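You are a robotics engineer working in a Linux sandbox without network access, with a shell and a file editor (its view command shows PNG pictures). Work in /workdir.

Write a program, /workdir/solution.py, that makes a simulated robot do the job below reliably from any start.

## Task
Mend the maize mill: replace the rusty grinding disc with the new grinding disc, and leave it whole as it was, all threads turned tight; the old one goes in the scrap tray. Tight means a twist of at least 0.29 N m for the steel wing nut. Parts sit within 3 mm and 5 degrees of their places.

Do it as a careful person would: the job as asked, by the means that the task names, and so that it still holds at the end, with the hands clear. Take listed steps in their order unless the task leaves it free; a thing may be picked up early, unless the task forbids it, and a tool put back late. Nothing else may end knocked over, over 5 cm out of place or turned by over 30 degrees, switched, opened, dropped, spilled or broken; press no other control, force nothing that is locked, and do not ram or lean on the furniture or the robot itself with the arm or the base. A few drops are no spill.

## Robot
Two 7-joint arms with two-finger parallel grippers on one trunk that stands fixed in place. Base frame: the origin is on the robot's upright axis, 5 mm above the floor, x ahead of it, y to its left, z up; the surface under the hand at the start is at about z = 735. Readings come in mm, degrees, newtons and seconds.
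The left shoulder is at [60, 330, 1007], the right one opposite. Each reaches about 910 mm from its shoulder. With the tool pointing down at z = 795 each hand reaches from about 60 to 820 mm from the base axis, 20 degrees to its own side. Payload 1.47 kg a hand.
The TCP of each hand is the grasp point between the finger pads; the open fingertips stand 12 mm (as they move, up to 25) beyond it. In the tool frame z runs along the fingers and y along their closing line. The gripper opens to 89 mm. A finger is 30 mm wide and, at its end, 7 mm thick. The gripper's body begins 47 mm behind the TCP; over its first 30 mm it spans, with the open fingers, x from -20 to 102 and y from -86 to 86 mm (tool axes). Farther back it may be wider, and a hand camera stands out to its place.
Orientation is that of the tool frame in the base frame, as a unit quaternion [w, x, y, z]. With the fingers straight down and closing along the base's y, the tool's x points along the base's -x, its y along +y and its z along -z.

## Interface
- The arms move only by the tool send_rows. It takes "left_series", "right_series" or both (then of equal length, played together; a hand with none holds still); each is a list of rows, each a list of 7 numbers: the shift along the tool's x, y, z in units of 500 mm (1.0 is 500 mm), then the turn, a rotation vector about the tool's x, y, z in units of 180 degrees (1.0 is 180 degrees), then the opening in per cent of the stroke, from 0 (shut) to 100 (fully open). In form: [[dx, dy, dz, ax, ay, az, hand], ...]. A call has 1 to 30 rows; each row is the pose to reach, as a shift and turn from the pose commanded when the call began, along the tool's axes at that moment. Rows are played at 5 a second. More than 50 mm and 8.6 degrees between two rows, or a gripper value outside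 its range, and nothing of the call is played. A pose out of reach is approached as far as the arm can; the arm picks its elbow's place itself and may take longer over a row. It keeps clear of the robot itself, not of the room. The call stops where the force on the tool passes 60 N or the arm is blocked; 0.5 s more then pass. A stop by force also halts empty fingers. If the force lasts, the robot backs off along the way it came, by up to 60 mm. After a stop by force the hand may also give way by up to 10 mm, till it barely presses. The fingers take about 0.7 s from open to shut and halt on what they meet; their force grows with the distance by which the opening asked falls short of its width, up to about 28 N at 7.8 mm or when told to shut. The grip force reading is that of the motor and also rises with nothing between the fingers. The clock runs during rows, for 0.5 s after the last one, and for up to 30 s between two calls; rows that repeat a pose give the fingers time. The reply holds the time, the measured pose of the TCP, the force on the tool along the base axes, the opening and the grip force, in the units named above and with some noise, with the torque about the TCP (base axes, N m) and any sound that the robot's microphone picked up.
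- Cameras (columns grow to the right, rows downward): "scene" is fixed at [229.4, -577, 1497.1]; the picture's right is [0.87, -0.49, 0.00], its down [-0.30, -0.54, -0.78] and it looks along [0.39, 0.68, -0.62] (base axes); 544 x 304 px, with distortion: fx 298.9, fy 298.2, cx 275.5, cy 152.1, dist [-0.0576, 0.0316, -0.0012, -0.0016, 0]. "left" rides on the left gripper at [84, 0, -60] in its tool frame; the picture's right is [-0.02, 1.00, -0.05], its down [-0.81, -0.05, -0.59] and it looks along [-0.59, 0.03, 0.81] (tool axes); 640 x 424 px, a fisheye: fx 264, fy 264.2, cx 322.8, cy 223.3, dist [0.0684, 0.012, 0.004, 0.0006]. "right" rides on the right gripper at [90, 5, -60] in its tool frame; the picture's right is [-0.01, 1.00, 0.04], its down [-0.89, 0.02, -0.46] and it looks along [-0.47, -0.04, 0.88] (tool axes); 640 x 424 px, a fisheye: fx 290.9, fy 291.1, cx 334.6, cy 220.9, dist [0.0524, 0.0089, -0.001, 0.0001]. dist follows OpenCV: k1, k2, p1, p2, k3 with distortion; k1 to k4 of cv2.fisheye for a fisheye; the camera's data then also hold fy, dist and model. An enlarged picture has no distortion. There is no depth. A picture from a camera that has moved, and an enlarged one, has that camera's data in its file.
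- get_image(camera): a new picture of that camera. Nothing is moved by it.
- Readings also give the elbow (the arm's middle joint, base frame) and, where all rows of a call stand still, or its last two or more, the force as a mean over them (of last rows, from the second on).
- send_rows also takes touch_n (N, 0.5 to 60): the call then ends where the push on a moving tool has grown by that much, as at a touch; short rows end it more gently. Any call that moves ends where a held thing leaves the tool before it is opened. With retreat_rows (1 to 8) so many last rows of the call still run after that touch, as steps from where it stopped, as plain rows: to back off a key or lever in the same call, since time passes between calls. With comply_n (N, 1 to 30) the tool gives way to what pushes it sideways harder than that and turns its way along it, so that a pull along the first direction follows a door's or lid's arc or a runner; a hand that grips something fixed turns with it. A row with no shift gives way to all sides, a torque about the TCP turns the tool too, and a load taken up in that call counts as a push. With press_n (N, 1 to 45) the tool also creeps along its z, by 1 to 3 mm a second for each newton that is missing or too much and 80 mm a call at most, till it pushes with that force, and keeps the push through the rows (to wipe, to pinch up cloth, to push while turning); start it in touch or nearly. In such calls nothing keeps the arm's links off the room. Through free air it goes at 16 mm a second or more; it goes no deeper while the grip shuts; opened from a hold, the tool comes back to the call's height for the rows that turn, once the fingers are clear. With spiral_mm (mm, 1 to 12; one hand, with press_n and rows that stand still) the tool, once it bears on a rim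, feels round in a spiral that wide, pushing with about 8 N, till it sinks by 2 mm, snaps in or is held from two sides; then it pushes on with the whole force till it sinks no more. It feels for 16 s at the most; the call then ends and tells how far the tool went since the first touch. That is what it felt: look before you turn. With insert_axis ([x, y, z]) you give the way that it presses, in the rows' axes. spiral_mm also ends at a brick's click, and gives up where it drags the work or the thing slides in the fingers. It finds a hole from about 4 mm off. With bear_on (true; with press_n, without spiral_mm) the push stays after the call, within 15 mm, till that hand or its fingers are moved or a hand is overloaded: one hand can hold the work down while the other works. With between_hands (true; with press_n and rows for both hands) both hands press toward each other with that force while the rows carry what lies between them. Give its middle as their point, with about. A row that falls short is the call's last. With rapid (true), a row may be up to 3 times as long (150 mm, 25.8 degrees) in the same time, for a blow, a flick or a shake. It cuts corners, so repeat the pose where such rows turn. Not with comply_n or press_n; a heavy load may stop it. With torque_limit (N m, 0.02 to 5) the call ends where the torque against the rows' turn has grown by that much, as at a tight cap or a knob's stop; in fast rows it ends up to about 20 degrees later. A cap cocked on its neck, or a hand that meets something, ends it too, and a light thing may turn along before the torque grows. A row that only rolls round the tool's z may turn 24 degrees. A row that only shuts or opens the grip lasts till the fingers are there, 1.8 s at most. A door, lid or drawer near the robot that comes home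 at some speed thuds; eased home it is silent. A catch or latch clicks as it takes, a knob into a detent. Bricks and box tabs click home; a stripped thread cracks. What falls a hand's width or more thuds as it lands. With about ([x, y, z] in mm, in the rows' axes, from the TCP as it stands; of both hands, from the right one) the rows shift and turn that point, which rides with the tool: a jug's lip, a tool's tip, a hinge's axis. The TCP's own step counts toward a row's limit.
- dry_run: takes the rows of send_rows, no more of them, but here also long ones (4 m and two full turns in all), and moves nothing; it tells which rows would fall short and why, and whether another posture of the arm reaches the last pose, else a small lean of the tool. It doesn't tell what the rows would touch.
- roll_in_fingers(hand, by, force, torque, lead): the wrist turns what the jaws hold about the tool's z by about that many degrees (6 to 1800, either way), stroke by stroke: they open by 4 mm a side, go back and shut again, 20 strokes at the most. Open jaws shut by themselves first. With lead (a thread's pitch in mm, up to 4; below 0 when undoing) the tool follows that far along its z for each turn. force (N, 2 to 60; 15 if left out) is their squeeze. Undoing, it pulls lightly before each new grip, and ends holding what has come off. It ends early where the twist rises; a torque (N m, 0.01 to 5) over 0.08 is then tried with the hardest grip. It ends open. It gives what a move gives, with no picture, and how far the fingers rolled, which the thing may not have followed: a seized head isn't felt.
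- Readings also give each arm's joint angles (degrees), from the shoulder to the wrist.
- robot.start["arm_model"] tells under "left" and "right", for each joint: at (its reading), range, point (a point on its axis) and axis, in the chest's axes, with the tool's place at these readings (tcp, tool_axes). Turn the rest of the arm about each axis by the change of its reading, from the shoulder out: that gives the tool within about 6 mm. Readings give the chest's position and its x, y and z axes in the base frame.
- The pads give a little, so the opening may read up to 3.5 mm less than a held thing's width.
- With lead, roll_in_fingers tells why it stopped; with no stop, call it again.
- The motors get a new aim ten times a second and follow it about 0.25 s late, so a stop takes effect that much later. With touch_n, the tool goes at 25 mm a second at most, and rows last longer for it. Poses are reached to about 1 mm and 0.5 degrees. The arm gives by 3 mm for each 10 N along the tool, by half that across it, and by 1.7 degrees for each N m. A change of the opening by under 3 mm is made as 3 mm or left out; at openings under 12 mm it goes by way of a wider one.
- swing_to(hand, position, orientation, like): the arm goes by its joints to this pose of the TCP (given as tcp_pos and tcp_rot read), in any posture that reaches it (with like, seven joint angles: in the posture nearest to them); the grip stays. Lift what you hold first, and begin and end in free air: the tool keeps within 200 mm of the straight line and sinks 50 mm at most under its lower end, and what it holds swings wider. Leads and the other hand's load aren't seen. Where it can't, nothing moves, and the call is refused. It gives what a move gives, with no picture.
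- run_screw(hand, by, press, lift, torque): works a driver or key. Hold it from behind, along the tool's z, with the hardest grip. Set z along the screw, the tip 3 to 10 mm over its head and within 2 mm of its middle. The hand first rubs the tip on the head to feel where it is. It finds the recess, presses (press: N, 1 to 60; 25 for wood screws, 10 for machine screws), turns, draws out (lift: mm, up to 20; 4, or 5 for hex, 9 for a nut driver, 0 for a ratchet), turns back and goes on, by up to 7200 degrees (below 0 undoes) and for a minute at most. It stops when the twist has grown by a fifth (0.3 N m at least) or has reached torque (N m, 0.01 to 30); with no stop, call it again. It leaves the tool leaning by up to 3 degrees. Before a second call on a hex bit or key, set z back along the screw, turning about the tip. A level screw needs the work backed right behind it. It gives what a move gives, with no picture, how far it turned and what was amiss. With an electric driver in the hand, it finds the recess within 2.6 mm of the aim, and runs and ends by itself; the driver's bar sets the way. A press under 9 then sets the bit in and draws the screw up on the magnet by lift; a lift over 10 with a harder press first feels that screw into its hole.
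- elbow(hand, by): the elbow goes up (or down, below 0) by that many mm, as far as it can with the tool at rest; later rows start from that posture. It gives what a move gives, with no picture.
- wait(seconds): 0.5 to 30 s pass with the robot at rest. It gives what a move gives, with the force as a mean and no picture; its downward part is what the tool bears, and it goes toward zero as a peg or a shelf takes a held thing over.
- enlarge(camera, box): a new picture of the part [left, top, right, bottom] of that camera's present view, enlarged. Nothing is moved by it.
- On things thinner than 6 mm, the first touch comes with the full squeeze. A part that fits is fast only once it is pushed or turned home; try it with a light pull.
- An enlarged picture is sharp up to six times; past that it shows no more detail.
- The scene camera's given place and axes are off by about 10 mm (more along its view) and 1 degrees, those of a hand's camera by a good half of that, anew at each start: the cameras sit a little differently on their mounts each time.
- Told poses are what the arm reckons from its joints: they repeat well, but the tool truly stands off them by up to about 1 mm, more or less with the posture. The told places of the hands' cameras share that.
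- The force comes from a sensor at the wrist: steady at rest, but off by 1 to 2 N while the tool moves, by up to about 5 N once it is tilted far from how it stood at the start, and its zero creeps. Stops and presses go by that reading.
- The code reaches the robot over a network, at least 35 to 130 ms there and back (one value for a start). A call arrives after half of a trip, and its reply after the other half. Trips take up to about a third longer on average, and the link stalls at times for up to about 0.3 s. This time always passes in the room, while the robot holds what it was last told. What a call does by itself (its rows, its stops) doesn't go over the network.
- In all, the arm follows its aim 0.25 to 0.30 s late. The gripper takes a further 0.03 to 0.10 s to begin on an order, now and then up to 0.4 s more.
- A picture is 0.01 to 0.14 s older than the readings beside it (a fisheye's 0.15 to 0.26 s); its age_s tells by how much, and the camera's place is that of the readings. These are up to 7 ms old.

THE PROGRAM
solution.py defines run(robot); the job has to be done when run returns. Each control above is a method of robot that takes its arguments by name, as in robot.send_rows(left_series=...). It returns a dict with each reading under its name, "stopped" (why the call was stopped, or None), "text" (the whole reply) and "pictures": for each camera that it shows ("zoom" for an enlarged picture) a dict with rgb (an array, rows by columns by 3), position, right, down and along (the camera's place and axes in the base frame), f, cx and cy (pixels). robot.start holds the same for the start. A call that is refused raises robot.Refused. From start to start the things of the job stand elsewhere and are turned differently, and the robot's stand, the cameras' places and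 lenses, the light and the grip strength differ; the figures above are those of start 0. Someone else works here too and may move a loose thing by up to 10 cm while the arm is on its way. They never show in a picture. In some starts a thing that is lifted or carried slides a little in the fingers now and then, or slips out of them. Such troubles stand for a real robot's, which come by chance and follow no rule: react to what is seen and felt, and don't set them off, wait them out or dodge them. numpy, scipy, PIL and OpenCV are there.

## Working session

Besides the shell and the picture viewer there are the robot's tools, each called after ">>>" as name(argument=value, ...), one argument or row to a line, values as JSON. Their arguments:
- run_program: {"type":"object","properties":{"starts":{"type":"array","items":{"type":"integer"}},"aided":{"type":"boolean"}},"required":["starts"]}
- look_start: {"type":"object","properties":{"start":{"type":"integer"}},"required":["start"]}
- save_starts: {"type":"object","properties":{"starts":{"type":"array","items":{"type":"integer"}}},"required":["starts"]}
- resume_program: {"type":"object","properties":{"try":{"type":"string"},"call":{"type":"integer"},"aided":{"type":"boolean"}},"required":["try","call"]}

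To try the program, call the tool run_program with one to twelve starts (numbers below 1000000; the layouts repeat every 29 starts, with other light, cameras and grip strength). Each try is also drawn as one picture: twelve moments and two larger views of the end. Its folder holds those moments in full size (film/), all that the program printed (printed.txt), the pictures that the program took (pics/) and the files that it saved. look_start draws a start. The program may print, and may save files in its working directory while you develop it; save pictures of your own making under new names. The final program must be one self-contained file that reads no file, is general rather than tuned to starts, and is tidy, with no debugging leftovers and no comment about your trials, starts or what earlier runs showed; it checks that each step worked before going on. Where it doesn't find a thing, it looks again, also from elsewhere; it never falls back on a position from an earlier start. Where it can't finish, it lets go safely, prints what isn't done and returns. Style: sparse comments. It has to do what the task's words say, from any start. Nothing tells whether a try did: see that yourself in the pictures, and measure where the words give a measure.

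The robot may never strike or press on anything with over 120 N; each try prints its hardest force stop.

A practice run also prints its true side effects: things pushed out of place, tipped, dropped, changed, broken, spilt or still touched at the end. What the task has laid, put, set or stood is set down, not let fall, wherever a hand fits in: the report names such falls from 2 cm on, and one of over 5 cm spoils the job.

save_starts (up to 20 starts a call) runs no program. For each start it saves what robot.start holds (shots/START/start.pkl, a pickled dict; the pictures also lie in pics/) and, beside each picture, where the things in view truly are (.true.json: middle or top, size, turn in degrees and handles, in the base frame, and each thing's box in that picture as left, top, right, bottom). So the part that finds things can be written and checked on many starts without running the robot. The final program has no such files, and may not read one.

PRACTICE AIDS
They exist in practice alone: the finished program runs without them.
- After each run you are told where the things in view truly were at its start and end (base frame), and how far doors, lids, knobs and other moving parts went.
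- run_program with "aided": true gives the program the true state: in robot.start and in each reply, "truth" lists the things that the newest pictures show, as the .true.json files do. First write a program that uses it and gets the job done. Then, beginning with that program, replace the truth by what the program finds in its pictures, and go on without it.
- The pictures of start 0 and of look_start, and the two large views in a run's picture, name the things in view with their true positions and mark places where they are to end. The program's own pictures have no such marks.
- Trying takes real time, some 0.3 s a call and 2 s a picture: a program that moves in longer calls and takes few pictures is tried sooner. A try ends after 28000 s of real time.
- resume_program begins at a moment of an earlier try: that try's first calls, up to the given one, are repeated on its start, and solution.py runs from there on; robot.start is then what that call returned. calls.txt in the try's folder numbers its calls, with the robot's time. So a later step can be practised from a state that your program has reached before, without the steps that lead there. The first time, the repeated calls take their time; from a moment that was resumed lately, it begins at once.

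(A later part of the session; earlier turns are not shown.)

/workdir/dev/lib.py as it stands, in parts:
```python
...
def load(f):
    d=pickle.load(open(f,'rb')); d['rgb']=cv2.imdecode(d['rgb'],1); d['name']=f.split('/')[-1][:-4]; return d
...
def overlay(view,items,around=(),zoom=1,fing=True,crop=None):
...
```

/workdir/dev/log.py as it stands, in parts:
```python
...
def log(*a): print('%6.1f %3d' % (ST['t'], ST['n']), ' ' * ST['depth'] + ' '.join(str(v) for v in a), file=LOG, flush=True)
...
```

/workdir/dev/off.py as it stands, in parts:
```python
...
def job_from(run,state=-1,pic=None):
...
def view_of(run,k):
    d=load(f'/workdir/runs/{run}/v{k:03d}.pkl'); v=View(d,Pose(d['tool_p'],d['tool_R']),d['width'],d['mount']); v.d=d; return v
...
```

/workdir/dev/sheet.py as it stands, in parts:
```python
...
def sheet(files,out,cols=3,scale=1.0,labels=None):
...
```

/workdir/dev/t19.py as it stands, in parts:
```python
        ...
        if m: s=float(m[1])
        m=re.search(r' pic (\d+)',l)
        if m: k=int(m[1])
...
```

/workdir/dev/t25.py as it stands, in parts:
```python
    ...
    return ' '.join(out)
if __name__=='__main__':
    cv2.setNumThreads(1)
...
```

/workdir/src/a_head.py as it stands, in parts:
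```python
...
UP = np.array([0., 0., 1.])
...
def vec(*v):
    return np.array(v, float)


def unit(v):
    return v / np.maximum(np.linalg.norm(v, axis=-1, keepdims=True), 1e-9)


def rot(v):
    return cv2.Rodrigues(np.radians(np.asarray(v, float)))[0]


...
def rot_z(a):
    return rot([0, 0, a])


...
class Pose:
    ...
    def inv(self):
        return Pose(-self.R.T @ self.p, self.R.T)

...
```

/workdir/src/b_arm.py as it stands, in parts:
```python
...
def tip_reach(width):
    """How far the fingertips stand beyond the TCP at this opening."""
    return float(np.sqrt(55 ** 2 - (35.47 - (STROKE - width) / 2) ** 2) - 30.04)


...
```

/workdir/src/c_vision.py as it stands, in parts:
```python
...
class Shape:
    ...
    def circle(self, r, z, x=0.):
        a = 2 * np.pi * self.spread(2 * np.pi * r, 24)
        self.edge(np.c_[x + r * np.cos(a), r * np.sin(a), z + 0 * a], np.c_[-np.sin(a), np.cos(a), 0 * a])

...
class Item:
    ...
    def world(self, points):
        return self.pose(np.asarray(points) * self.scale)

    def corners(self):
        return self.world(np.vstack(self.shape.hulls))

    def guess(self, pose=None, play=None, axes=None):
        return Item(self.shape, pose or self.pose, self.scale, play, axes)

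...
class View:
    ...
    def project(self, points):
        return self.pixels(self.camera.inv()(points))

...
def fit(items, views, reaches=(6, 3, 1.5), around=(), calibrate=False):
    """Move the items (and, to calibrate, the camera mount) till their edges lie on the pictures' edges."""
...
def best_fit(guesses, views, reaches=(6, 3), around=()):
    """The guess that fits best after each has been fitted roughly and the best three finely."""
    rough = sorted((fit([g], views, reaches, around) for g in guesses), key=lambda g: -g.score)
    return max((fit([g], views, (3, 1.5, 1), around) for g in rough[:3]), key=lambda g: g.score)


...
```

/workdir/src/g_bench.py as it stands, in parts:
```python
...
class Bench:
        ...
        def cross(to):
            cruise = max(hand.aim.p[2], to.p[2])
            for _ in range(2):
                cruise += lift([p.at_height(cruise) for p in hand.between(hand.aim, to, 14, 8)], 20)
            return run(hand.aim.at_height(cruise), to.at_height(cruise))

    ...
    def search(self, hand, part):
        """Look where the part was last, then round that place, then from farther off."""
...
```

View /workdir/runs/024_start322/film.png

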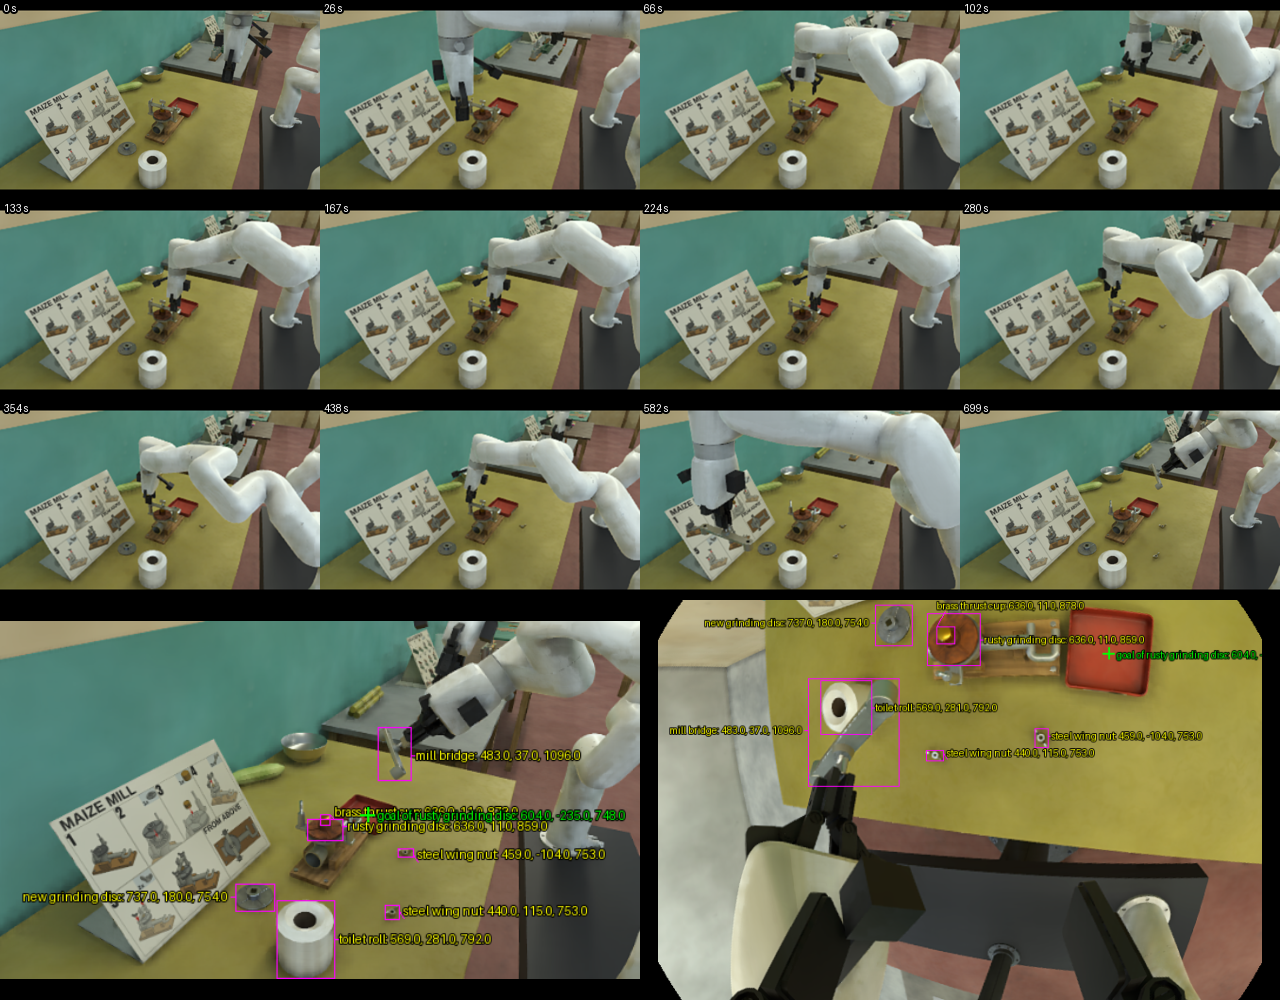

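```bash
cd /workdir; dev/L 024_start322 600 700 250 | grep -v "TROUBLE\|> park\|> remove\|> inspect\|> set_down" | sed 's/stopped in row/STOP/; s/(left hand): the force on the tool//' | head -90; grep "= mill" runs/024_start322/log.txt
```

```text
 600.4 297 . l 3 [449.8,455.4,843.5] w 5.6 f [0.0,-0.3,-1.9] m [0.04,0.01,0.0] q [15,-3,-32,144,-5,33,16] 
 600.4 297 > travel left [409.7 -2.7 859.4]
 605.3 298 . l 21 [409.7,-2.9,947.9] w 5.6 f [0.4,-0.2,-1.5] m [0.05,0.06,-0.01] q [43,0,0,122,-1,52,15] 
 606.7 299 . l 4 [410.0,-2.6,860.1] w 5.6 f [0.5,-0.3,-1.7] m [0.06,0.07,-0.01] q [42,7,1,128,-2,38,15] 
 606.7 300 = held bridge score 0.77 in_hand [-5.21 0.09 72.01] axis [ 8.74 -0.34] yaw -0.1 [411.4 -3.9 788.5] y-29.8 t3.3 
 607.8 301 . l 2 [407.5,-2.0,860.3] w 5.6 f [0.5,-0.4,-1.3] m [0.09,0.08,-0.01] q [43,5,1,131,-4,34,17] 
 610.2 302 . l 8 {'touch_n': 4} [407.1,-1.5,828.1] w 5.6 f [0.4,-0.3,0.4] m [0.13,0.17,-0.01] q [43,9,1,133,-5,29,18] / STOP 8  changed by as much as was asked; 
 611.4 303 . l 3 [406.3,-1.1,852.9] w 5.6 f [0.5,-0.4,-1.6] m [0.08,0.08,-0.01] q [42,6,1,132,-4,33,17] 
 611.4 303 > travel left [ 364.8 -203.1 861.5]
 613.9 304 . l 9 [364.0,-203.0,862.4] w 5.6 f [0.7,-0.3,-1.3] m [0.05,0.1,-0.02] q [50,27,11,100,-8,43,5] 
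 614.9 305 . l 2 [364.1,-202.6,862.2] w 5.6 f [0.4,-0.3,-1.6] m [0.07,0.06,-0.01] q [50,27,11,100,-8,43,5] 
 614.9 306 = held bridge score 0.71 in_hand [-5.74 0.42 72.45] axis [ 9.77 -0.73] yaw -0.3 [ 366.7 -207.9 789.9] y-59.8 t0.8 
 616.1 307 . l 2 [364.1,-202.4,859.8] w 5.6 f [0.6,-0.3,-1.5] m [0.07,0.1,-0.02] q [50,27,11,101,-8,41,5] 
 618.5 308 . l 8 {'touch_n': 4} [364.1,-202.8,829.5] w 5.6 f [0.6,-0.2,-1.3] m [0.04,0.09,-0.02] q [51,30,10,102,-9,38,6] / STOP 8  changed by as much as was asked; 
 619.7 309 . l 3 [365.0,-203.0,854.4] w 5.6 f [0.7,-0.2,-1.6] m [0.06,0.1,-0.02] q [50,28,11,101,-8,41,5] 
 619.7 309 > travel left [401.3 235.5 861.9]
 623.8 310 . l 17 [400.5,235.7,863.3] w 5.6 f [-0.1,-0.3,-1.5] m [0.04,0.0,-0.01] q [23,-18,-7,157,-11,32,25] 
 624.8 311 . l 2 [400.3,235.7,862.8] w 5.6 f [0.1,-0.3,-1.5] m [0.06,0.02,-0.01] q [23,-18,-7,157,-11,32,25] 
 624.8 312 = held bridge score 0.75 in_hand [-5.78 0.17 72.09] axis [10.13 -0.4 ] yaw -0.2 [406.9 236.8 791.1] y-0.1 t0.8 
 626.0 313 . l 2 [401.0,236.3,859.5] w 5.6 f [0.1,-0.3,-1.7] m [0.06,0.02,0.0] q [23,-18,-8,158,-10,31,24] 
 628.2 314 . l 8 {'touch_n': 4} [400.6,235.8,829.3] w 5.6 f [0.2,0.0,-1.4] m [0.02,0.04,-0.01] q [23,-13,-7,159,-11,24,25] / STOP 8  changed by as much as was asked; 
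 629.5 315 . l 3 [400.7,235.7,854.1] w 5.6 f [0.1,-0.1,-1.5] m [0.04,0.03,-0.01] q [23,-17,-7,158,-10,29,24] 
 629.5 315 > travel left [700.7 365.7 861.5]
 633.6 316 . l 17 [700.5,365.7,978.7] w 5.6 f [-0.1,-0.1,-1.8] m [0.01,-0.01,-0.01] q [9,31,-14,75,-1,69,58] 
 635.2 317 . l 5 [700.9,365.9,861.6] w 5.6 f [0.1,0.0,-1.6] m [-0.01,0.03,-0.01] q [9,36,-13,86,-1,53,59] 
 635.2 318 = held bridge score 0.70 in_hand [-5.32 0.34 71.23] axis [ 8.87 -0.63] yaw -0.2 [704.5 372.4 791.4] y59.7 t1.3 
 636.3 319 . l 2 [701.5,366.7,858.8] w 5.6 f [0.1,0.0,-1.5] m [-0.01,0.02,-0.01] q [8,36,-12,85,0,53,58] 
 638.7 320 . l 8 {'touch_n': 4} [702.0,366.7,828.3] w 5.6 f [-0.1,-0.3,-0.9] m [-0.02,0.03,-0.01] q [10,39,-14,86,2,50,58] / STOP 8  changed by as much as was asked; 
 639.9 321 . l 3 [701.6,367.0,853.4] w 5.6 f [0.1,0.0,-1.9] m [0.0,0.02,-0.01] q [10,37,-15,85,1,53,58] 
 639.9 321 > travel left [467.2 576.8 860.7]
 643.6 322 . l 15 [466.5,577.4,915.3] w 5.6 f [0.0,-0.1,-1.8] m [0.02,0.01,-0.02] q [-7,-1,-23,129,-1,42,0] 
 644.9 323 . l 3 [466.7,577.4,860.3] w 5.6 f [-0.3,-0.3,-1.4] m [0.05,-0.03,-0.01] q [-7,5,-23,133,2,33,-3] 
 644.9 324 = held bridge score 0.70 in_hand [-6.76 0.1 73.33] axis [11.62 -0.33] yaw -0.5 [470.3 579.8 787.5] y30.2 t3.1 
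 646.0 325 . l 2 [465.4,575.4,861.1] w 5.6 f [0.0,-0.1,-1.9] m [0.02,0.0,-0.02] q [-7,3,-23,136,1,28,-2] 
 648.3 326 . l 8 {'touch_n': 4} [465.8,575.4,831.0] w 5.6 f [-0.3,-0.2,-1.7] m [0.03,-0.05,-0.01] q [-8,7,-22,137,5,23,-5] / STOP 8  changed by as much as was asked; 
 649.5 327 . l 3 [465.8,575.0,855.9] w 5.6 f [-0.4,-0.4,-1.8] m [0.07,-0.05,-0.02] q [-7,3,-23,136,2,27,-2] 
 649.5 327 > travel left [ 343.6 -349. 862.7]
 656.3 328 . l 30 [362.8,-175.6,954.7] w 5.6 f [0.5,-0.3,-1.7] m [0.05,0.07,-0.03] q [36,18,27,100,-13,54,24] 
 658.3 329 . l 7 [339.3,-348.4,955.0] w 5.6 f [0.1,-0.5,-1.5] m [0.09,0.04,-0.01] q [57,52,25,46,-23,72,15] 
 659.9 330 . l 5 [340.0,-348.2,864.0] w 5.6 f [0.4,-0.1,-1.5] m [0.04,0.06,-0.02] q [55,54,24,59,-25,59,18] 
 659.9 331 = held bridge score 0.72 in_hand [-6.46 0.15 72.63] axis [10.91 -0.29] yaw -0.4 [ 344.4 -355.6 792.1] y-60.2 t0.8 
 661.1 332 . l 2 [343.8,-349.5,860.6] w 5.6 f [0.3,-0.2,-1.7] m [0.05,0.05,-0.02] q [55,55,24,56,-24,60,17] 
 663.5 333 . l 8 {'touch_n': 4} [344.0,-349.8,830.3] w 5.6 f [0.1,0.2,0.6] m [0.14,0.14,-0.01] q [55,58,23,57,-25,57,17] / STOP 8  changed by as much as was asked; 
 664.7 334 . l 3 [343.4,-349.8,855.0] w 5.6 f [0.4,-0.2,-1.8] m [0.06,0.06,-0.02] q [55,56,23,57,-24,59,17] 
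 664.7 334 > travel left [777.6 544.1 862.1]
 667.5 335 . l 30 [351.6,-288.1,998.7] w 5.6 f [1.1,-0.1,-4.6] m [0.19,0.25,-0.03] q [54,43,23,54,-22,79,15] / STOP 11  passed its limit at 78 N (the readings are from after the stop) (hand on the other arm
 668.3 336 . l 1 [348.4,-287.0,1006.2] w 5.6 f [-1.2,-3.0,-11.1] m [0.91,0.17,-0.16] q [56,45,23,47,-22,85,14] 
 670.0 337 . l 30 [359.1,-237.3,999.9] w 5.6 f [-3.1,2.2,-4.0] m [-0.18,-0.37,-0.26] q [52,36,23,63,-24,83,14] / STOP 6  passed its limit at 79 N (the readings are from after the stop) (hand on the other ar
 670.8 338 . l 1 [354.4,-239.4,1007.0] w 5.6 f [-0.4,-3.1,-10.1] m [0.96,0.24,-0.11] q [52,38,23,59,-24,86,13] 
 672.5 339 . l 30 [364.6,-201.9,1008.4] w 5.6 f [-0.1,-1.5,-4.0] m [0.35,0.02,-0.07] q [49,31,24,70,-27,84,13] / STOP 6 (right hand): the force on the tool passed its limit at 76 N (the readings are from after the stop) (hand on the other a
 673.3 340 . l 1 [362.0,-201.8,1015.7] w 5.6 f [-0.7,-2.8,-10.3] m [0.99,0.19,-0.14] q [51,33,23,65,-27,89,12] 
 673.3 340 > travel left [777.6 544.1 862.1]
 675.0 341 . l 30 [375.4,-163.9,1021.7] w 5.6 f [-1.5,0.2,-5.4] m [0.25,-0.1,-0.26] q [48,26,24,75,-29,86,12] / STOP 6  passed its limit at 78 N (the readings are from after the stop) (hand on the other arm
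 675.9 342 . l 1 [372.0,-165.8,1029.7] w 5.6 f [-0.4,-2.8,-11.0] m [1.1,0.2,-0.1] q [49,28,24,70,-29,91,11] 
 677.5 343 . l 30 [382.8,-129.8,1035.9] w 5.6 f [-0.8,-0.2,-3.8] m [0.19,-0.09,-0.04] q [46,22,24,80,-32,88,11] / STOP 5  passed its limit at 73 N (the readings are from after the stop) (hand on the other a
 678.3 344 . l 1 [381.1,-130.0,1044.6] w 5.6 f [-0.8,-2.5,-11.4] m [1.13,0.13,-0.15] q [47,24,24,76,-33,93,9] 
 680.0 345 . l 30 [392.8,-95.0,1050.5] w 5.6 f [-0.9,0.1,-4.7] m [0.27,-0.13,-0.14] q [44,17,24,85,-35,89,10] / STOP 5  passed its limit at 76 N (the readings are from after the stop) (hand on the other arm
 680.8 346 . l 1 [390.6,-96.5,1059.2] w 5.6 f [1.0,-2.2,-11.6] m [1.17,0.18,0.1] q [45,19,24,81,-36,93,8] 
 680.8 346 > travel left [777.6 544.1 862.1]
 682.5 347 . l 29 [402.0,-65.8,1065.1] w 5.6 f [-0.4,1.7,-4.7] m [0.08,-0.02,-0.16] q [42,12,25,91,-38,88,9] / STOP 5  passed its limit at 73 N (the readings are from after the stop) (hand on the other arm)
 683.3 348 . l 1 [401.2,-66.4,1073.6] w 5.6 f [-0.7,-1.8,-11.9] m [1.18,-0.04,-0.05] q [43,13,25,88,-39,91,7] 
 684.9 349 . l 28 [412.4,-40.6,1080.0] w 5.6 f [-0.1,-0.2,-4.6] m [0.27,-0.06,0.0] q [40,7,25,97,-41,85,8] / STOP 5  passed its limit at 66 N (the readings are from after the stop) (hand on the other arm); 
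 685.7 350 . l 1 [412.7,-40.3,1088.4] w 5.6 f [-1.3,-1.3,-11.8] m [1.13,-0.15,-0.14] q [40,8,25,94,-42,88,6] 
 687.3 351 . l 26 [424.7,-15.9,1094.0] w 5.6 f [-1.8,0.5,-5.8] m [0.34,-0.21,-0.2] q [37,1,25,103,-44,81,8] / STOP 5  passed its limit at 65 N (the readings are from after the stop) (hand on the other arm);
 688.2 352 . l 1 [424.1,-16.1,1102.8] w 5.6 f [-2.3,-0.8,-12.3] m [1.14,-0.29,-0.24] q [37,2,25,101,-44,83,6] 
 688.2 352 > travel left [777.6 544.1 862.1]
 690.0 353 . l 27 [435.2,4.5,1106.1] w 5.6 f [-2.1,-1.4,-6.7] m [0.48,-0.34,-0.19] q [34,-4,25,109,-46,75,8] / STOP 6  passed its limit at 61 N (the readings are from after the stop) (hand on the other arm)
 690.8 354 . l 1 [433.5,4.2,1114.6] w 5.6 f [-1.3,-1.1,-12.3] m [1.14,-0.29,-0.1] q [34,-4,25,108,-46,77,6] 
 692.8 355 . l 26 [442.7,16.1,1110.8] w 5.6 f [1.6,-3.6,-6.4] m [0.57,-0.02,0.32] q [31,-10,24,116,-45,66,11] / STOP 7 (left hand): the arm was blocked (hand on the other arm); 
 693.7 356 . l 1 [441.1,16.6,1120.3] w 5.6 f [0.4,-0.4,-12.7] m [1.05,-0.24,0.01] q [31,-9,24,114,-45,68,9] 
 695.6 357 . l 25 [452.2,26.5,1117.6] w 5.6 f [2.8,-3.8,-4.5] m [0.54,0.28,0.32] q [21,-15,29,120,-43,58,10] / STOP 7 (left hand): the arm was blocked (hand on the other arm); 
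 696.5 358 . l 1 [448.8,26.3,1126.6] w 5.6 f [0.2,-0.8,-14.6] m [1.2,-0.33,0.02] q [21,-15,29,118,-42,59,9] 
 696.5 358 > travel right [ 380. -420. 1130.]
 697.8 359 . r 3 [423.7,-107.0,1210.1] w 89.2 f [-0.4,0.2,13.0] m [0.61,0.0,0.03] q [0,-23,17,105,22,79,22] 
 698.8 360 . r 2 [423.7,-107.0,1210.1] w 89.2 f [-0.5,0.2,12.9] m [0.61,-0.01,0.03] q [0,-23,17,105,22,79,22] 
 698.8 360 END
  96.1  56 = mill [636.7  11.6 744.5] y-5.9 t0.0 s 0.9369 table 744.5 mounts [ 0.66 -0.89 -6.49  0.62 -0.12  0.25] [-4.65  2.7   7.27 -0.39  0.03 -0.01] tray [ 602.  -231.   744.5] y80.0 t0.0 new [737.1 180.  742.2] y18.5 t0.0
```

```bash
cd /workdir/dev; cat > t28.py <<'E'
from off import *
run='024_start322'; ims=[]
for k in (32,33,35,37):
    v=view_of(run,k); j=job_from(run,0,k); part=j.bridge
    d=load(f'/workdir/runs/{run}/v{k+1:03d}.pkl'); it=d['items'][3]; got=part.guess(Pose(it[1],it[2])); ih=v.tool.inv()*got.pose
    if k==32: ih0=ih
    play=4,.7,3,1.5,6,3; pads=Pose([0,0,tip_reach(v.width)-5])
    G=[fit([part.guess(v.tool*pads*Pose([x,0,z],rot([0,a,0]))*pads.inv()*ih0,play,v.tool.R)],[v],(5,3,1.5,1)) for x in (-5,0,5) for z in (0,5) for a in (-24,-12,0,12,24)]
    G.sort(key=lambda g:-g.score); print(k,'logged',ih.p,np.degrees(ih.R[0,2]))
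    for g in G[:6]: h=v.tool.inv()*g.pose; print('   %.2f'%g.score,h.p,'%.1f'%np.degrees(h.R[0,2]))
    ims+=[overlay(v,[got]),overlay(v,G[:1])]
sheet(ims,'s.jpg',4,.75)
print(j.left.robot.start['arm_model']['left']['range'],j.left.robot.start['arm_model']['right']['range'])
E
OMP_NUM_THREADS=1 python t28.py
```

```text
32 logged [ 0.15  0.06 63.89] -0.3668150729564059
   0.86 [ 0.15  0.01 63.89] -0.4
   0.85 [ 0.14  0.01 63.91] -0.4
   0.85 [ 0.15  0.09 63.91] -0.4
   0.79 [ 1.09  0.22 65.34] -3.1
   0.79 [ 2.2  -0.05 65.86] -4.4
   0.79 [ 2.12  0.02 66.01] -4.4
33 logged [-3.86  0.22 68.86] 5.856959796474359
   0.84 [-2.32 -0.06 70.45] 1.3
   0.84 [-2.35 -0.06 70.48] 1.4
   0.84 [-2.24 -0.05 70.35] 1.3
   0.80 [-3.92  0.2  69.  ] 5.9
   0.72 [-4.94  0.3  67.9 ] 9.0
   0.72 [-4.98  0.31 67.98] 9.1
35 logged [-5.21  0.09 72.01] 8.741200589614701
   0.87 [-2.7  -0.08 75.57] 1.4
   0.87 [-2.65 -0.09 75.5 ] 1.4
   0.83 [-4.4   0.05 74.81] 5.5
   0.83 [-4.36  0.08 74.81] 5.4
   0.74 [-5.33  0.09 71.64] 9.2
   0.74 [-5.7   0.81 60.91] 15.9
37 logged [-5.78  0.17 72.09] 10.127069385960155
   0.86 [-3.23 -0.05 76.13] 2.0
   0.86 [-3.19 -0.05 76.08] 1.9
   0.86 [-3.05 -0.04 75.86] 1.8
   0.83 [-4.64  0.02 74.94] 5.7
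   0.75 [-5.71  0.04 71.87] 10.1
   0.69 [-5.87  0.63 66.8 ] 13.0
[[-175.0, 175.0], [-116.0, 118.0], [-175.0, 175.0], [-3.0, 181.0], [-175.0, 175.0], [-95.0, 178.0], [-175.0, 175.0]] [[-175.0, 175.0], [-116.0, 118.0], [-175.0, 175.0], [-3.0, 181.0], [-175.0, 175.0], [-95.0, 178.0], [-175.0, 175.0]]
```

View /workdir/dev/s.jpg

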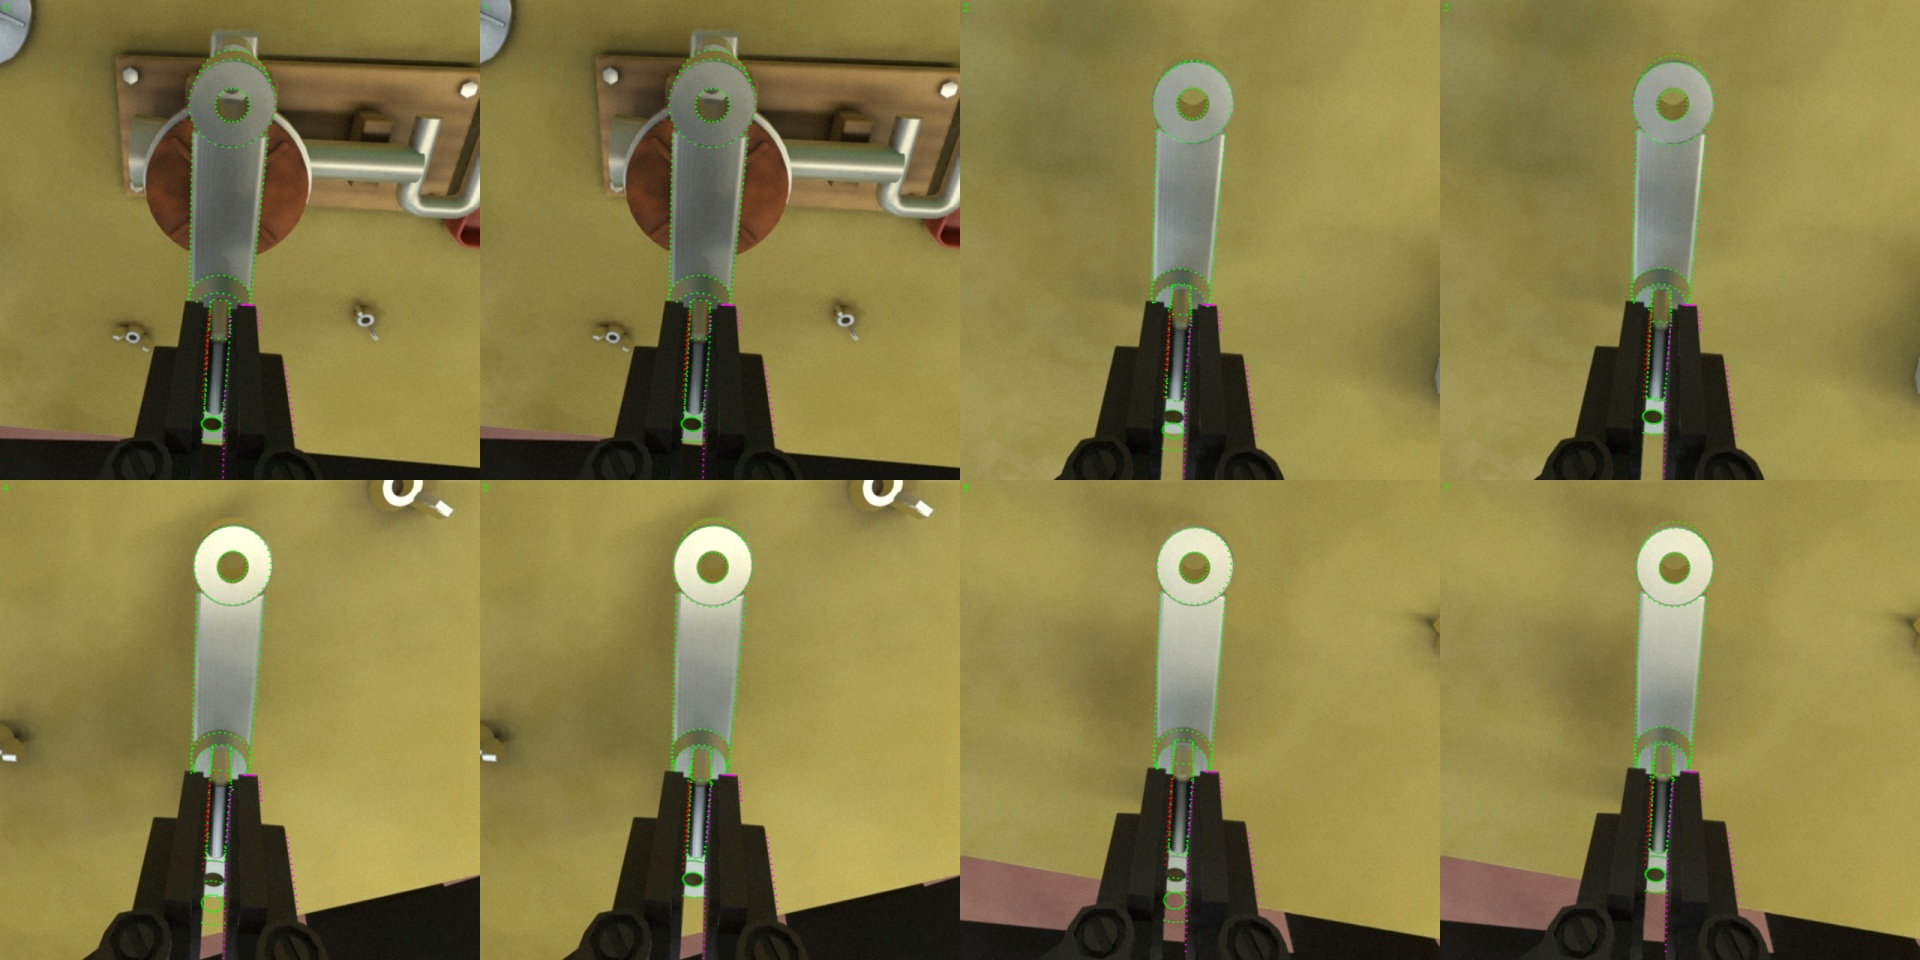

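```bash
cd /workdir/dev; cat > t29.py <<'E'
from off import *
import re,os
from multiprocessing import Pool
cases=[]
for f in sorted(glob.glob('/workdir/runs/015_*/log.txt')+glob.glob('/workdir/runs/020_*/log.txt')+glob.glob('/workdir/runs/024_*/log.txt')):
    run=f.split('/')[3]
    for l in open(f):
        m=re.search(r' pic (\d+)',l)
        if m: k=int(m[1])
        m=re.search(r'= held (.*) score ([\d.]+)',l)
        if m and os.path.exists(f'/workdir/runs/{run}/v{k+1:03d}.pkl'): cases.append((run,k,m[1],float(m[2]),l))
def go(c):
    run,k,name,old,l=c; v=view_of(run,k); j=job_from(run,0,k); i=[p.name for p in j.parts].index(name); part=j.parts[i]
    m=re.search(r'in_hand \[([^]]*)\] axis \[([^]]*)\] yaw (\S+)',l); p=np.array(m[1].split(),float); a=np.radians(np.array(m[2].split(),float))
    if np.hypot(*a)>.8: return None
    z=vec(*a,-np.sqrt(1-a@a)); x=rot_z(float(m[3]))[:,0]; x[2]=-(x@z)/z[2]; x=unit(x); ih=Pose(p,np.c_[x,np.cross(z,x),z])
    play=4,.7,3,1.5,6,3*bool(part.kind.symmetry); pads=Pose([0,0,tip_reach(v.width)-5])
    A=fit([part.guess(v.tool*ih,play,v.tool.R)],[v],(4,2.5,1.5,1))
    B=best_fit([part.guess(v.tool*pads*Pose([x,0,z],rot([0,a,0]))*pads.inv()*ih,play,v.tool.R) for x in (-5,0,5) for z in (0,5) for a in (-24,-12,0,12,24)],[v],(5,3))
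    d=np.abs(A.corners()-B.corners()).max(); T=[t for t in v.d['truth'] or [] if name.split()[-1] in t['name']]
    t=min(T,key=lambda t:np.linalg.norm(t['centre']-A.pose.p),default=None)
    e=lambda g:'%.2f tilt %.0f '%(g.score,g.pose.tilt)+(str((g.world(part.kind.height/2*UP)-t['centre']).round(1)) if t else '')
    return B.score-A.score,d,f'{run} {k} {name} d {d:.1f} A {e(A)} B {e(B)} true tilt {t and t["tilt"]}'
if __name__=='__main__':
    cv2.setNumThreads(1); R=[r for r in Pool(2).map(go,cases,4) if r]; print(len(R))
    for r in R:
        if r[0]>0 and r[1]>1: print(r[2])
E
OMP_NUM_THREADS=1 OPENBLAS_NUM_THREADS=1 timeout 570 python t29.py; cd ..; grep -n "slipped" runs/024_start326/log.txt | head -2
```

```text
684
015_start116 62 bridge d 6.0 A 0.73 tilt 4 [0.1 0.2 0.3] B 0.82 tilt 1 [-0.   0.2 -0.2] true tilt 1
015_start116 63 bridge d 6.3 A 0.77 tilt 1 [0.4 0.  0.2] B 0.84 tilt 3 [-0.   0.1 -0.8] true tilt 4
015_start130 31 bridge d 2.5 A 0.88 tilt 1 [ 0.5 -0.1 -0.8] B 0.88 tilt 2 [ 0.8 -0.2 -0.8] true tilt 1
015_start130 63 bridge d 3.3 A 0.78 tilt 0 [ 0.6 -0.2 -1.5] B 0.80 tilt 2 [ 1.1 -0.8 -1. ] true tilt 1
020_start20 49 far wing nut d 18.5 A 0.19 tilt 4 [-0.9 -2.1 22. ] B 0.31 tilt 29 [6.  9.3 8. ] true tilt 179
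020_start20 50 far wing nut d 18.6 A 0.20 tilt 2 [ 1.6  1.9 22.3] B 0.31 tilt 31 [-8.1 -7.   8.1] true tilt 180
020_start20 54 far wing nut d 7.2 A 0.36 tilt 28 [-2.4 -1.6 12.9] B 0.41 tilt 52 [-2.7 -1.9  9.1] true tilt 107
020_start20 66 bridge d 4.7 A 0.88 tilt 0 [-0.6  0.3 -1. ] B 0.88 tilt 4 [-0.6  0.4 -0.7] true tilt 0
020_start20 82 brass cup d 6.0 A 0.61 tilt 35 [ 0.6 -8.2 12.7] B 0.62 tilt 12 [ 0.5 -8.8 12.9] true tilt 180
020_start20 83 brass cup d 5.7 A 0.61 tilt 33 [-5.7 -5.1 13. ] B 0.67 tilt 11 [-6.2 -5.5 13.2] true tilt 178
020_start20 86 brass cup d 9.3 A 0.41 tilt 100 [5.6 5.6 1.2] B 0.55 tilt 131 [ 2.8  3.  -2. ] true tilt 180
020_start20 87 brass cup d 11.2 A 0.39 tilt 21 [-0.9 -1.1  8.2] B 0.54 tilt 50 [2.6 2.  3.9] true tilt 99
024_start321 32 bridge d 1.9 A 0.84 tilt 1  B 0.84 tilt 1  true tilt None
024_start321 33 bridge d 5.0 A 0.79 tilt 1  B 0.80 tilt 4  true tilt None
024_start322 33 bridge d 7.5 A 0.80 tilt 6  B 0.84 tilt 2  true tilt None
024_start322 34 bridge d 5.5 A 0.78 tilt 1  B 0.82 tilt 5  true tilt None
024_start322 35 bridge d 13.3 A 0.76 tilt 4  B 0.88 tilt 4  true tilt None
024_start322 36 bridge d 14.2 A 0.71 tilt 1  B 0.81 tilt 7  true tilt None
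024_start322 37 bridge d 14.6 A 0.74 tilt 1  B 0.86 tilt 8  true tilt None
024_start322 38 bridge d 13.5 A 0.69 tilt 1  B 0.81 tilt 9  true tilt None
024_start322 39 bridge d 14.1 A 0.69 tilt 3  B 0.83 tilt 6  true tilt None
024_start327 24 near wing nut d 12.2 A 0.22 tilt 2  B 0.33 tilt 4  true tilt None
024_start327 64 brass cup d 18.7 A 0.29 tilt 58  B 0.43 tilt 30  true tilt None
024_start327 65 brass cup d 11.6 A 0.22 tilt 58  B 0.48 tilt 44  true tilt None
024_start327 68 brass cup d 10.6 A 0.38 tilt 105  B 0.53 tilt 133  true tilt None
024_start327 69 brass cup d 11.6 A 0.40 tilt 33  B 0.55 tilt 55  true tilt None
024_start327 129 bridge d 5.6 A 0.75 tilt 3  B 0.86 tilt 0  true tilt None
024_start327 130 bridge d 7.8 A 0.74 tilt 2  B 0.83 tilt 3  true tilt None
024_start341 35 bridge d 4.7 A 0.86 tilt 4  B 0.92 tilt 1  true tilt None
257: 365.9 194     TROUBLE the far wing nut slipped out of the fingers
258: 365.9 194    TROUBLE the far wing nut slipped out of the fingers
```

```bash
cd /workdir; dev/L 024_start326 355 520 200 | grep -v "TROUBLE\|> park\|> remove\|> inspect\|> set_down\| \. l " | head -60;  dev/L 024_start326 360 366 250 | grep "\. l"; cat dev/F; grep -n " pic " runs/024_start326/log.txt | awk '$2>360' | head -3
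```

```text
 359.4 192 = held far wing nut score 0.77 in_hand [ 0.52 0.16 30.76] axis [-0.4 -0.12] yaw 87.5 [640.2 33.4 908.7] y-24.6 t0.5 
 359.4 192 > travel left [ 411.9 -103.7 807.2]
 365.9 194 > search left far wing nut
 365.9 194 > identify left far wing nut 
 365.9 194 > travel left [ 411.5 -104.2 921.5] 88.7
 369.9 197 > rate far wing nut 
 369.9 197 > rate far wing nut 
 369.9 197 rated 0.01 [405.6 -95.5 740.5] y-75.8 t100.9
 369.9 197 = seen False far wing nut score 0.01 [ 411.5 -104.2 776. ] y-149.8 t0.2 
 369.9 197 > travel left [ 352.2 -113.6 1130. ] 88.7
 378.3 201 > travel left [ 437.5 -136.4 1130. ] 88.7
 384.4 205 > travel left [ 433. -48.2 1130. ] 88.7
 390.4 209 > strangers 
 390.4 209 spots [array([853.56,655.02,731.45])]
 390.4 209 > identify left far wing nut 
 390.4 209 > travel left [ 853.6 655. 1074.2] 88.7
 393.7 212 = seen False far wing nut score 0.01 [ 411.5 -104.2 776. ] y-149.8 t0.2 
 393.7 212 > nooks far wing nut 
 393.7 212 > rate far wing nut 
 393.7 212 spots []
 393.7 212 > travel left [ 213.9 -135.5 1130. ] 88.7
 403.7 217 > travel left [ 437.5 -136.4 1130. ] 88.7
 410.3 221 > travel left [ 483.2 82.5 1130. ] 88.7
 416.9 225 > strangers 
 416.9 225 spots [array([ 706. ,-380. ,731.45]),array([ 720. ,-376. ,731.45]),array([ 764. ,-364. ,731.45]),array([ 780. ,-360. ,731.45]),array([309.82,626.71,731.45]),array([863.79,658.32,731.45])]
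 416.9 225 > identify left far wing nut 
 416.9 225 > travel left [ 706. -380. 921.5] 88.7
 420.3 228 = seen False far wing nut score 0.01 [ 411.5 -104.2 776. ] y-149.8 t0.2 
 420.3 228 > identify left far wing nut 
 420.3 228 > travel left [ 720. -376. 921.5] 88.7
 423.2 231 = seen False far wing nut score 0.01 [ 411.5 -104.2 776. ] y-149.8 t0.2 
 423.2 231 > identify left far wing nut 
 423.2 231 > travel left [ 764. -364. 921.5] 88.7
 426.3 234 = seen False far wing nut score 0.01 [ 411.5 -104.2 776. ] y-149.8 t0.2 
 426.3 234 > identify left far wing nut 
 426.3 234 > travel left [ 780. -360. 921.5] 88.7
 429.9 237 = seen False far wing nut score 0.01 [ 411.5 -104.2 776. ] y-149.8 t0.2 
 429.9 237 > identify left far wing nut 
 429.9 237 > travel left [309.8 626.7 970.5] 88.7
 437.8 239 . elbo l 0 {'by': 48} [309.2,626.7,1292.0] w 88.7 f [0.2,-0.9,0.4] m [0.11,0.03,0.01] q [56,-19,-76,58,-23,124,-142] 
 440.5 241 > rate far wing nut 
 440.5 241 > rate far wing nut 
 440.5 241 rated 0.01 [313.5 647.9 740.5] y-138.1 t99.9
 440.5 241 = seen False far wing nut score 0.01 [ 411.5 -104.2 776. ] y-149.8 t0.2 
 440.5 241 > identify left far wing nut 
 440.5 241 > travel left [ 863.8 658.3 1074.2] 88.7
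 444.4 243 . elbo l 0 {'by': 64} [311.1,626.4,985.9] w 88.7 f [0.5,-0.1,-0.2] m [0.0,0.08,0.02] q [1,-24,-45,130,-18,68,-144] 
 446.3 245 = seen False far wing nut score 0.01 [ 411.5 -104.2 776. ] y-149.8 t0.2 
 446.3 245 > nooks far wing nut 
 446.3 245 > rate far wing nut 
 446.3 245 spots []
 446.3 245 > search left far wing nut
 446.3 245 > identify left far wing nut 
 446.3 245 > travel left [ 411.5 -104.2 921.5] 88.7
 452.7 248 > rate far wing nut 
 452.7 248 > rate far wing nut 
 452.7 248 rated 0.01 [403.1 -88.1 750.2] y-95.0 t180.0
 452.7 248 = seen False far wing nut score 0.01 [ 411.5 -104.2 776. ] y-149.8 t0.2 
 452.7 248 > travel left [ 352.2 -113.6 1130. ] 88.7
 461.0 252 > travel left [ 437.5 -136.4 1130. ] 88.7
 363.9 193 . l 18 [412.1,-103.8,970.2] w 40.5 f [0.4,0.0,0.0] m [0.0,0.06,0.01] q [58,17,-9,94,2,68,-13] 
 365.9 194 . l 7 [411.5,-103.9,806.8] w 16.0 f [0.4,0.2,-0.1] m [-0.04,0.07,0.02] q [56,28,-6,106,4,46,-14] / stopped in row 7 (left hand): the held thing left the tool; 
#!/bin/bash
grep -v ' pic ' /workdir/runs/$1/log.txt | grep -A1 --no-group-separator 'TROUBLE\|= seen\|> stand_up\|= grip\|= held\|left the tool\|NEWPLACE\|> identify' | awk '/> identify/{id=1;next} id&&/> travel/{print;id=0;next} /TROUBLE|= seen (True|False)|> stand_up|= grip|= held|left the tool|NEWPLACE/' | sed 's/  */ /g; s/, /,/g; s/f \[.*q \[/q [/; s/np.float64//; s/approached as far as the arm can//; s/\(seen False.*score [0-9.]*\).*/\1/' | uniq | awk -v a=$2 -v b=$3 '$1>=a && $1<=b' | cut -c1-170 | head -${4:-30}
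267: 369.9 197    pic 29
275: 378.3 200   pic 30
276: 378.3 201   pic 31
```

```bash
cd /workdir/dev; python - <<'E'
from off import *
run='024_start326'
ims=[]
for k in (30,32,34,36,38,40):
    v=view_of(run,k); im=v.rgb[...,::-1].copy(); u=v.project(vec(533,-32,756)); cv2.circle(im,(int(u[0]),int(u[1])),22,(0,255,0),1); ims.append(im)
sheet(ims,'s.jpg',3,1)
E
grep -h -B1 "left the tool" ../runs/015_*/log.txt ../runs/024_*/log.txt ../runs/01[0-4]_*/log.txt | sed 's/  */ /g; s/ m \[.*q \[[^]]*\]//' | cut -c1-170 | head -70
```

```text
 197.8 106 > travel left [468. -59.9 825.8]
 201.9 107 . send l 14 [467.8, -60.2, 968.5] w 16.1 f [1.1, 0.3, 0.6] / stopped in row 14 (left hand): the held thing left the tool; the commanded pose is now the measure
--
 658.1 338 > travel left [640.9 69.1 940.9]
 660.8 339 . send l 16 [470.9, 110.7, 972.6] w 0.0 f [1.6, 0.2, 0.4] / heard: thud / stopped in row 9 (left hand): the held thing left the tool; the commanded pose is now
--
 702.5 362 > travel left [641.3 69. 940.5]
 705.8 363 . send l 15 [543.0, 91.7, 972.8] w 0.0 f [1.2, 0.1, 0.5] / heard: thud / stopped in row 11 (left hand): the held thing left the tool; the commanded pose is now
--
 578.3 341 > travel left [530. 85.7 965.8]
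 581.1 342 . send l 13 [500.6, 114.0, 966.1] w 19.6 f [0.0, 0.2, -0.1] / stopped in row 11 (left hand): the held thing left the tool; the commanded pose is now the measur
--
 566.8 292 . send r 2 [742.1, -218.7, 821.7] w 33.6 f [0.4, 0.2, -3.7] 
 568.0 293 . send r 7 {'touch_n': 4} [742.3, -219.5, 803.2] w 0.0 f [0.7, -0.4, -0.4] / stopped in row 5 (right hand): the held thing left the tool; the commanded pose is
--
 661.5 347 > travel left [ 639.7 69. 1002.4]
 664.3 348 . send l 23 [448.1, 412.5, 1002.1] w 0.0 f [0.3, 0.0, 0.3] / heard: thud / stopped in row 9 (left hand): the held thing left the tool; the commanded pose is no
--
 757.6 398 > travel left [ 448. -204.1 852. ]
 759.3 399 . send l 13 [423.8, -219.8, 851.8] w 0.0 f [0.4, 0.3, 0.5] / stopped in row 4 (left hand): the held thing left the tool; the commanded pose is now the measured
--
 862.5 448 . send l 1 [478.0, 153.3, 777.5] w 30.4 f [-0.3, -0.5, 1.6] 
 864.9 449 . send l 8 [478.6, 153.1, 815.4] w 0.0 f [0.7, -0.8, 0.3] / stopped in row 8 (left hand): the held thing left the tool; the commanded pose is now the measured 
--
 363.9 193 . send l 18 [412.1, -103.8, 970.2] w 40.5 f [0.4, 0.0, 0.0] 
 365.9 194 . send l 7 [411.5, -103.9, 806.8] w 16.0 f [0.4, 0.2, -0.1] / stopped in row 7 (left hand): the held thing left the tool; the commanded pose is now the measure
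--
 559.4 280 . send l 11 [420.8, 83.7, 970.5] w 24.8 f [-0.5, 0.3, 0.4] 
 561.2 281 . send l 7 [421.9, 82.9, 813.4] w 0.0 f [-0.7, 0.2, 1.1] / stopped in row 7 (left hand): the held thing left the tool; the commanded pose is now the measured o
--
 822.2 441 > travel left [637.2 101.5 937.4]
 828.2 442 . send l 30 [610.5, 263.8, 1016.6] w 0.0 f [-0.8, 0.6, 1.4] / heard: thud / stopped in row 26 (left hand): the held thing left the tool; the commanded pose is 
--
 321.4 177 . send l 1 [600.6, 144.3, 926.1] w 5.5 f [0.1, -0.3, 2.3] 
 323.2 178 . send l 9 [600.5, 144.3, 963.0] w 0.0 f [0.4, -0.1, 0.0] / stopped in row 7 (left hand): the held thing left the tool; the commanded pose is now the measured 
--
 197.2 107 . send l 18 [436.8, -52.6, 980.8] w 45.2 f [0.3, -0.1, -0.2] 
 199.1 108 . send l 7 [436.3, -52.4, 815.8] w 0.0 f [0.0, -0.1, -0.3] / stopped in row 7 (left hand): the held thing left the tool; the commanded pose is now the measured
--
 672.4 366 > travel left [443.4 624.9 805.5]
 675.8 367 . send l 30 [374.2, 94.0, 832.6] w 0.0 f [0.1, 0.4, 0.0] / stopped in row 14 (left hand): the held thing left the tool; the commanded pose is now the measured 
--
 467.2 229 > travel left [404. 32. 794.6]
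 469.3 230 . send l 24 [684.9, 46.1, 1048.9] w 0.0 f [0.4, -1.3, 0.5] / stopped in row 5 (left hand): the held thing left the tool; the commanded pose is now the measured
--
 543.7 270 > travel left [463.7 182.7 826. ]
 546.0 271 . send l 15 [657.5, 69.6, 989.3] w 0.0 f [0.7, 0.2, 0.0] / heard: thud / stopped in row 5 (left hand): the held thing left the tool; the commanded pose is now 
--
 475.6 259 . send l 1 [430.9, -35.9, 768.5] w 30.4 f [0.0, -0.4, 1.1] 
 477.3 260 . send l 6 [430.8, -35.0, 793.6] w 0.0 f [-0.4, 0.0, -0.6] / stopped in row 6 (left hand): the held thing left the tool; the commanded pose is now the measured
```

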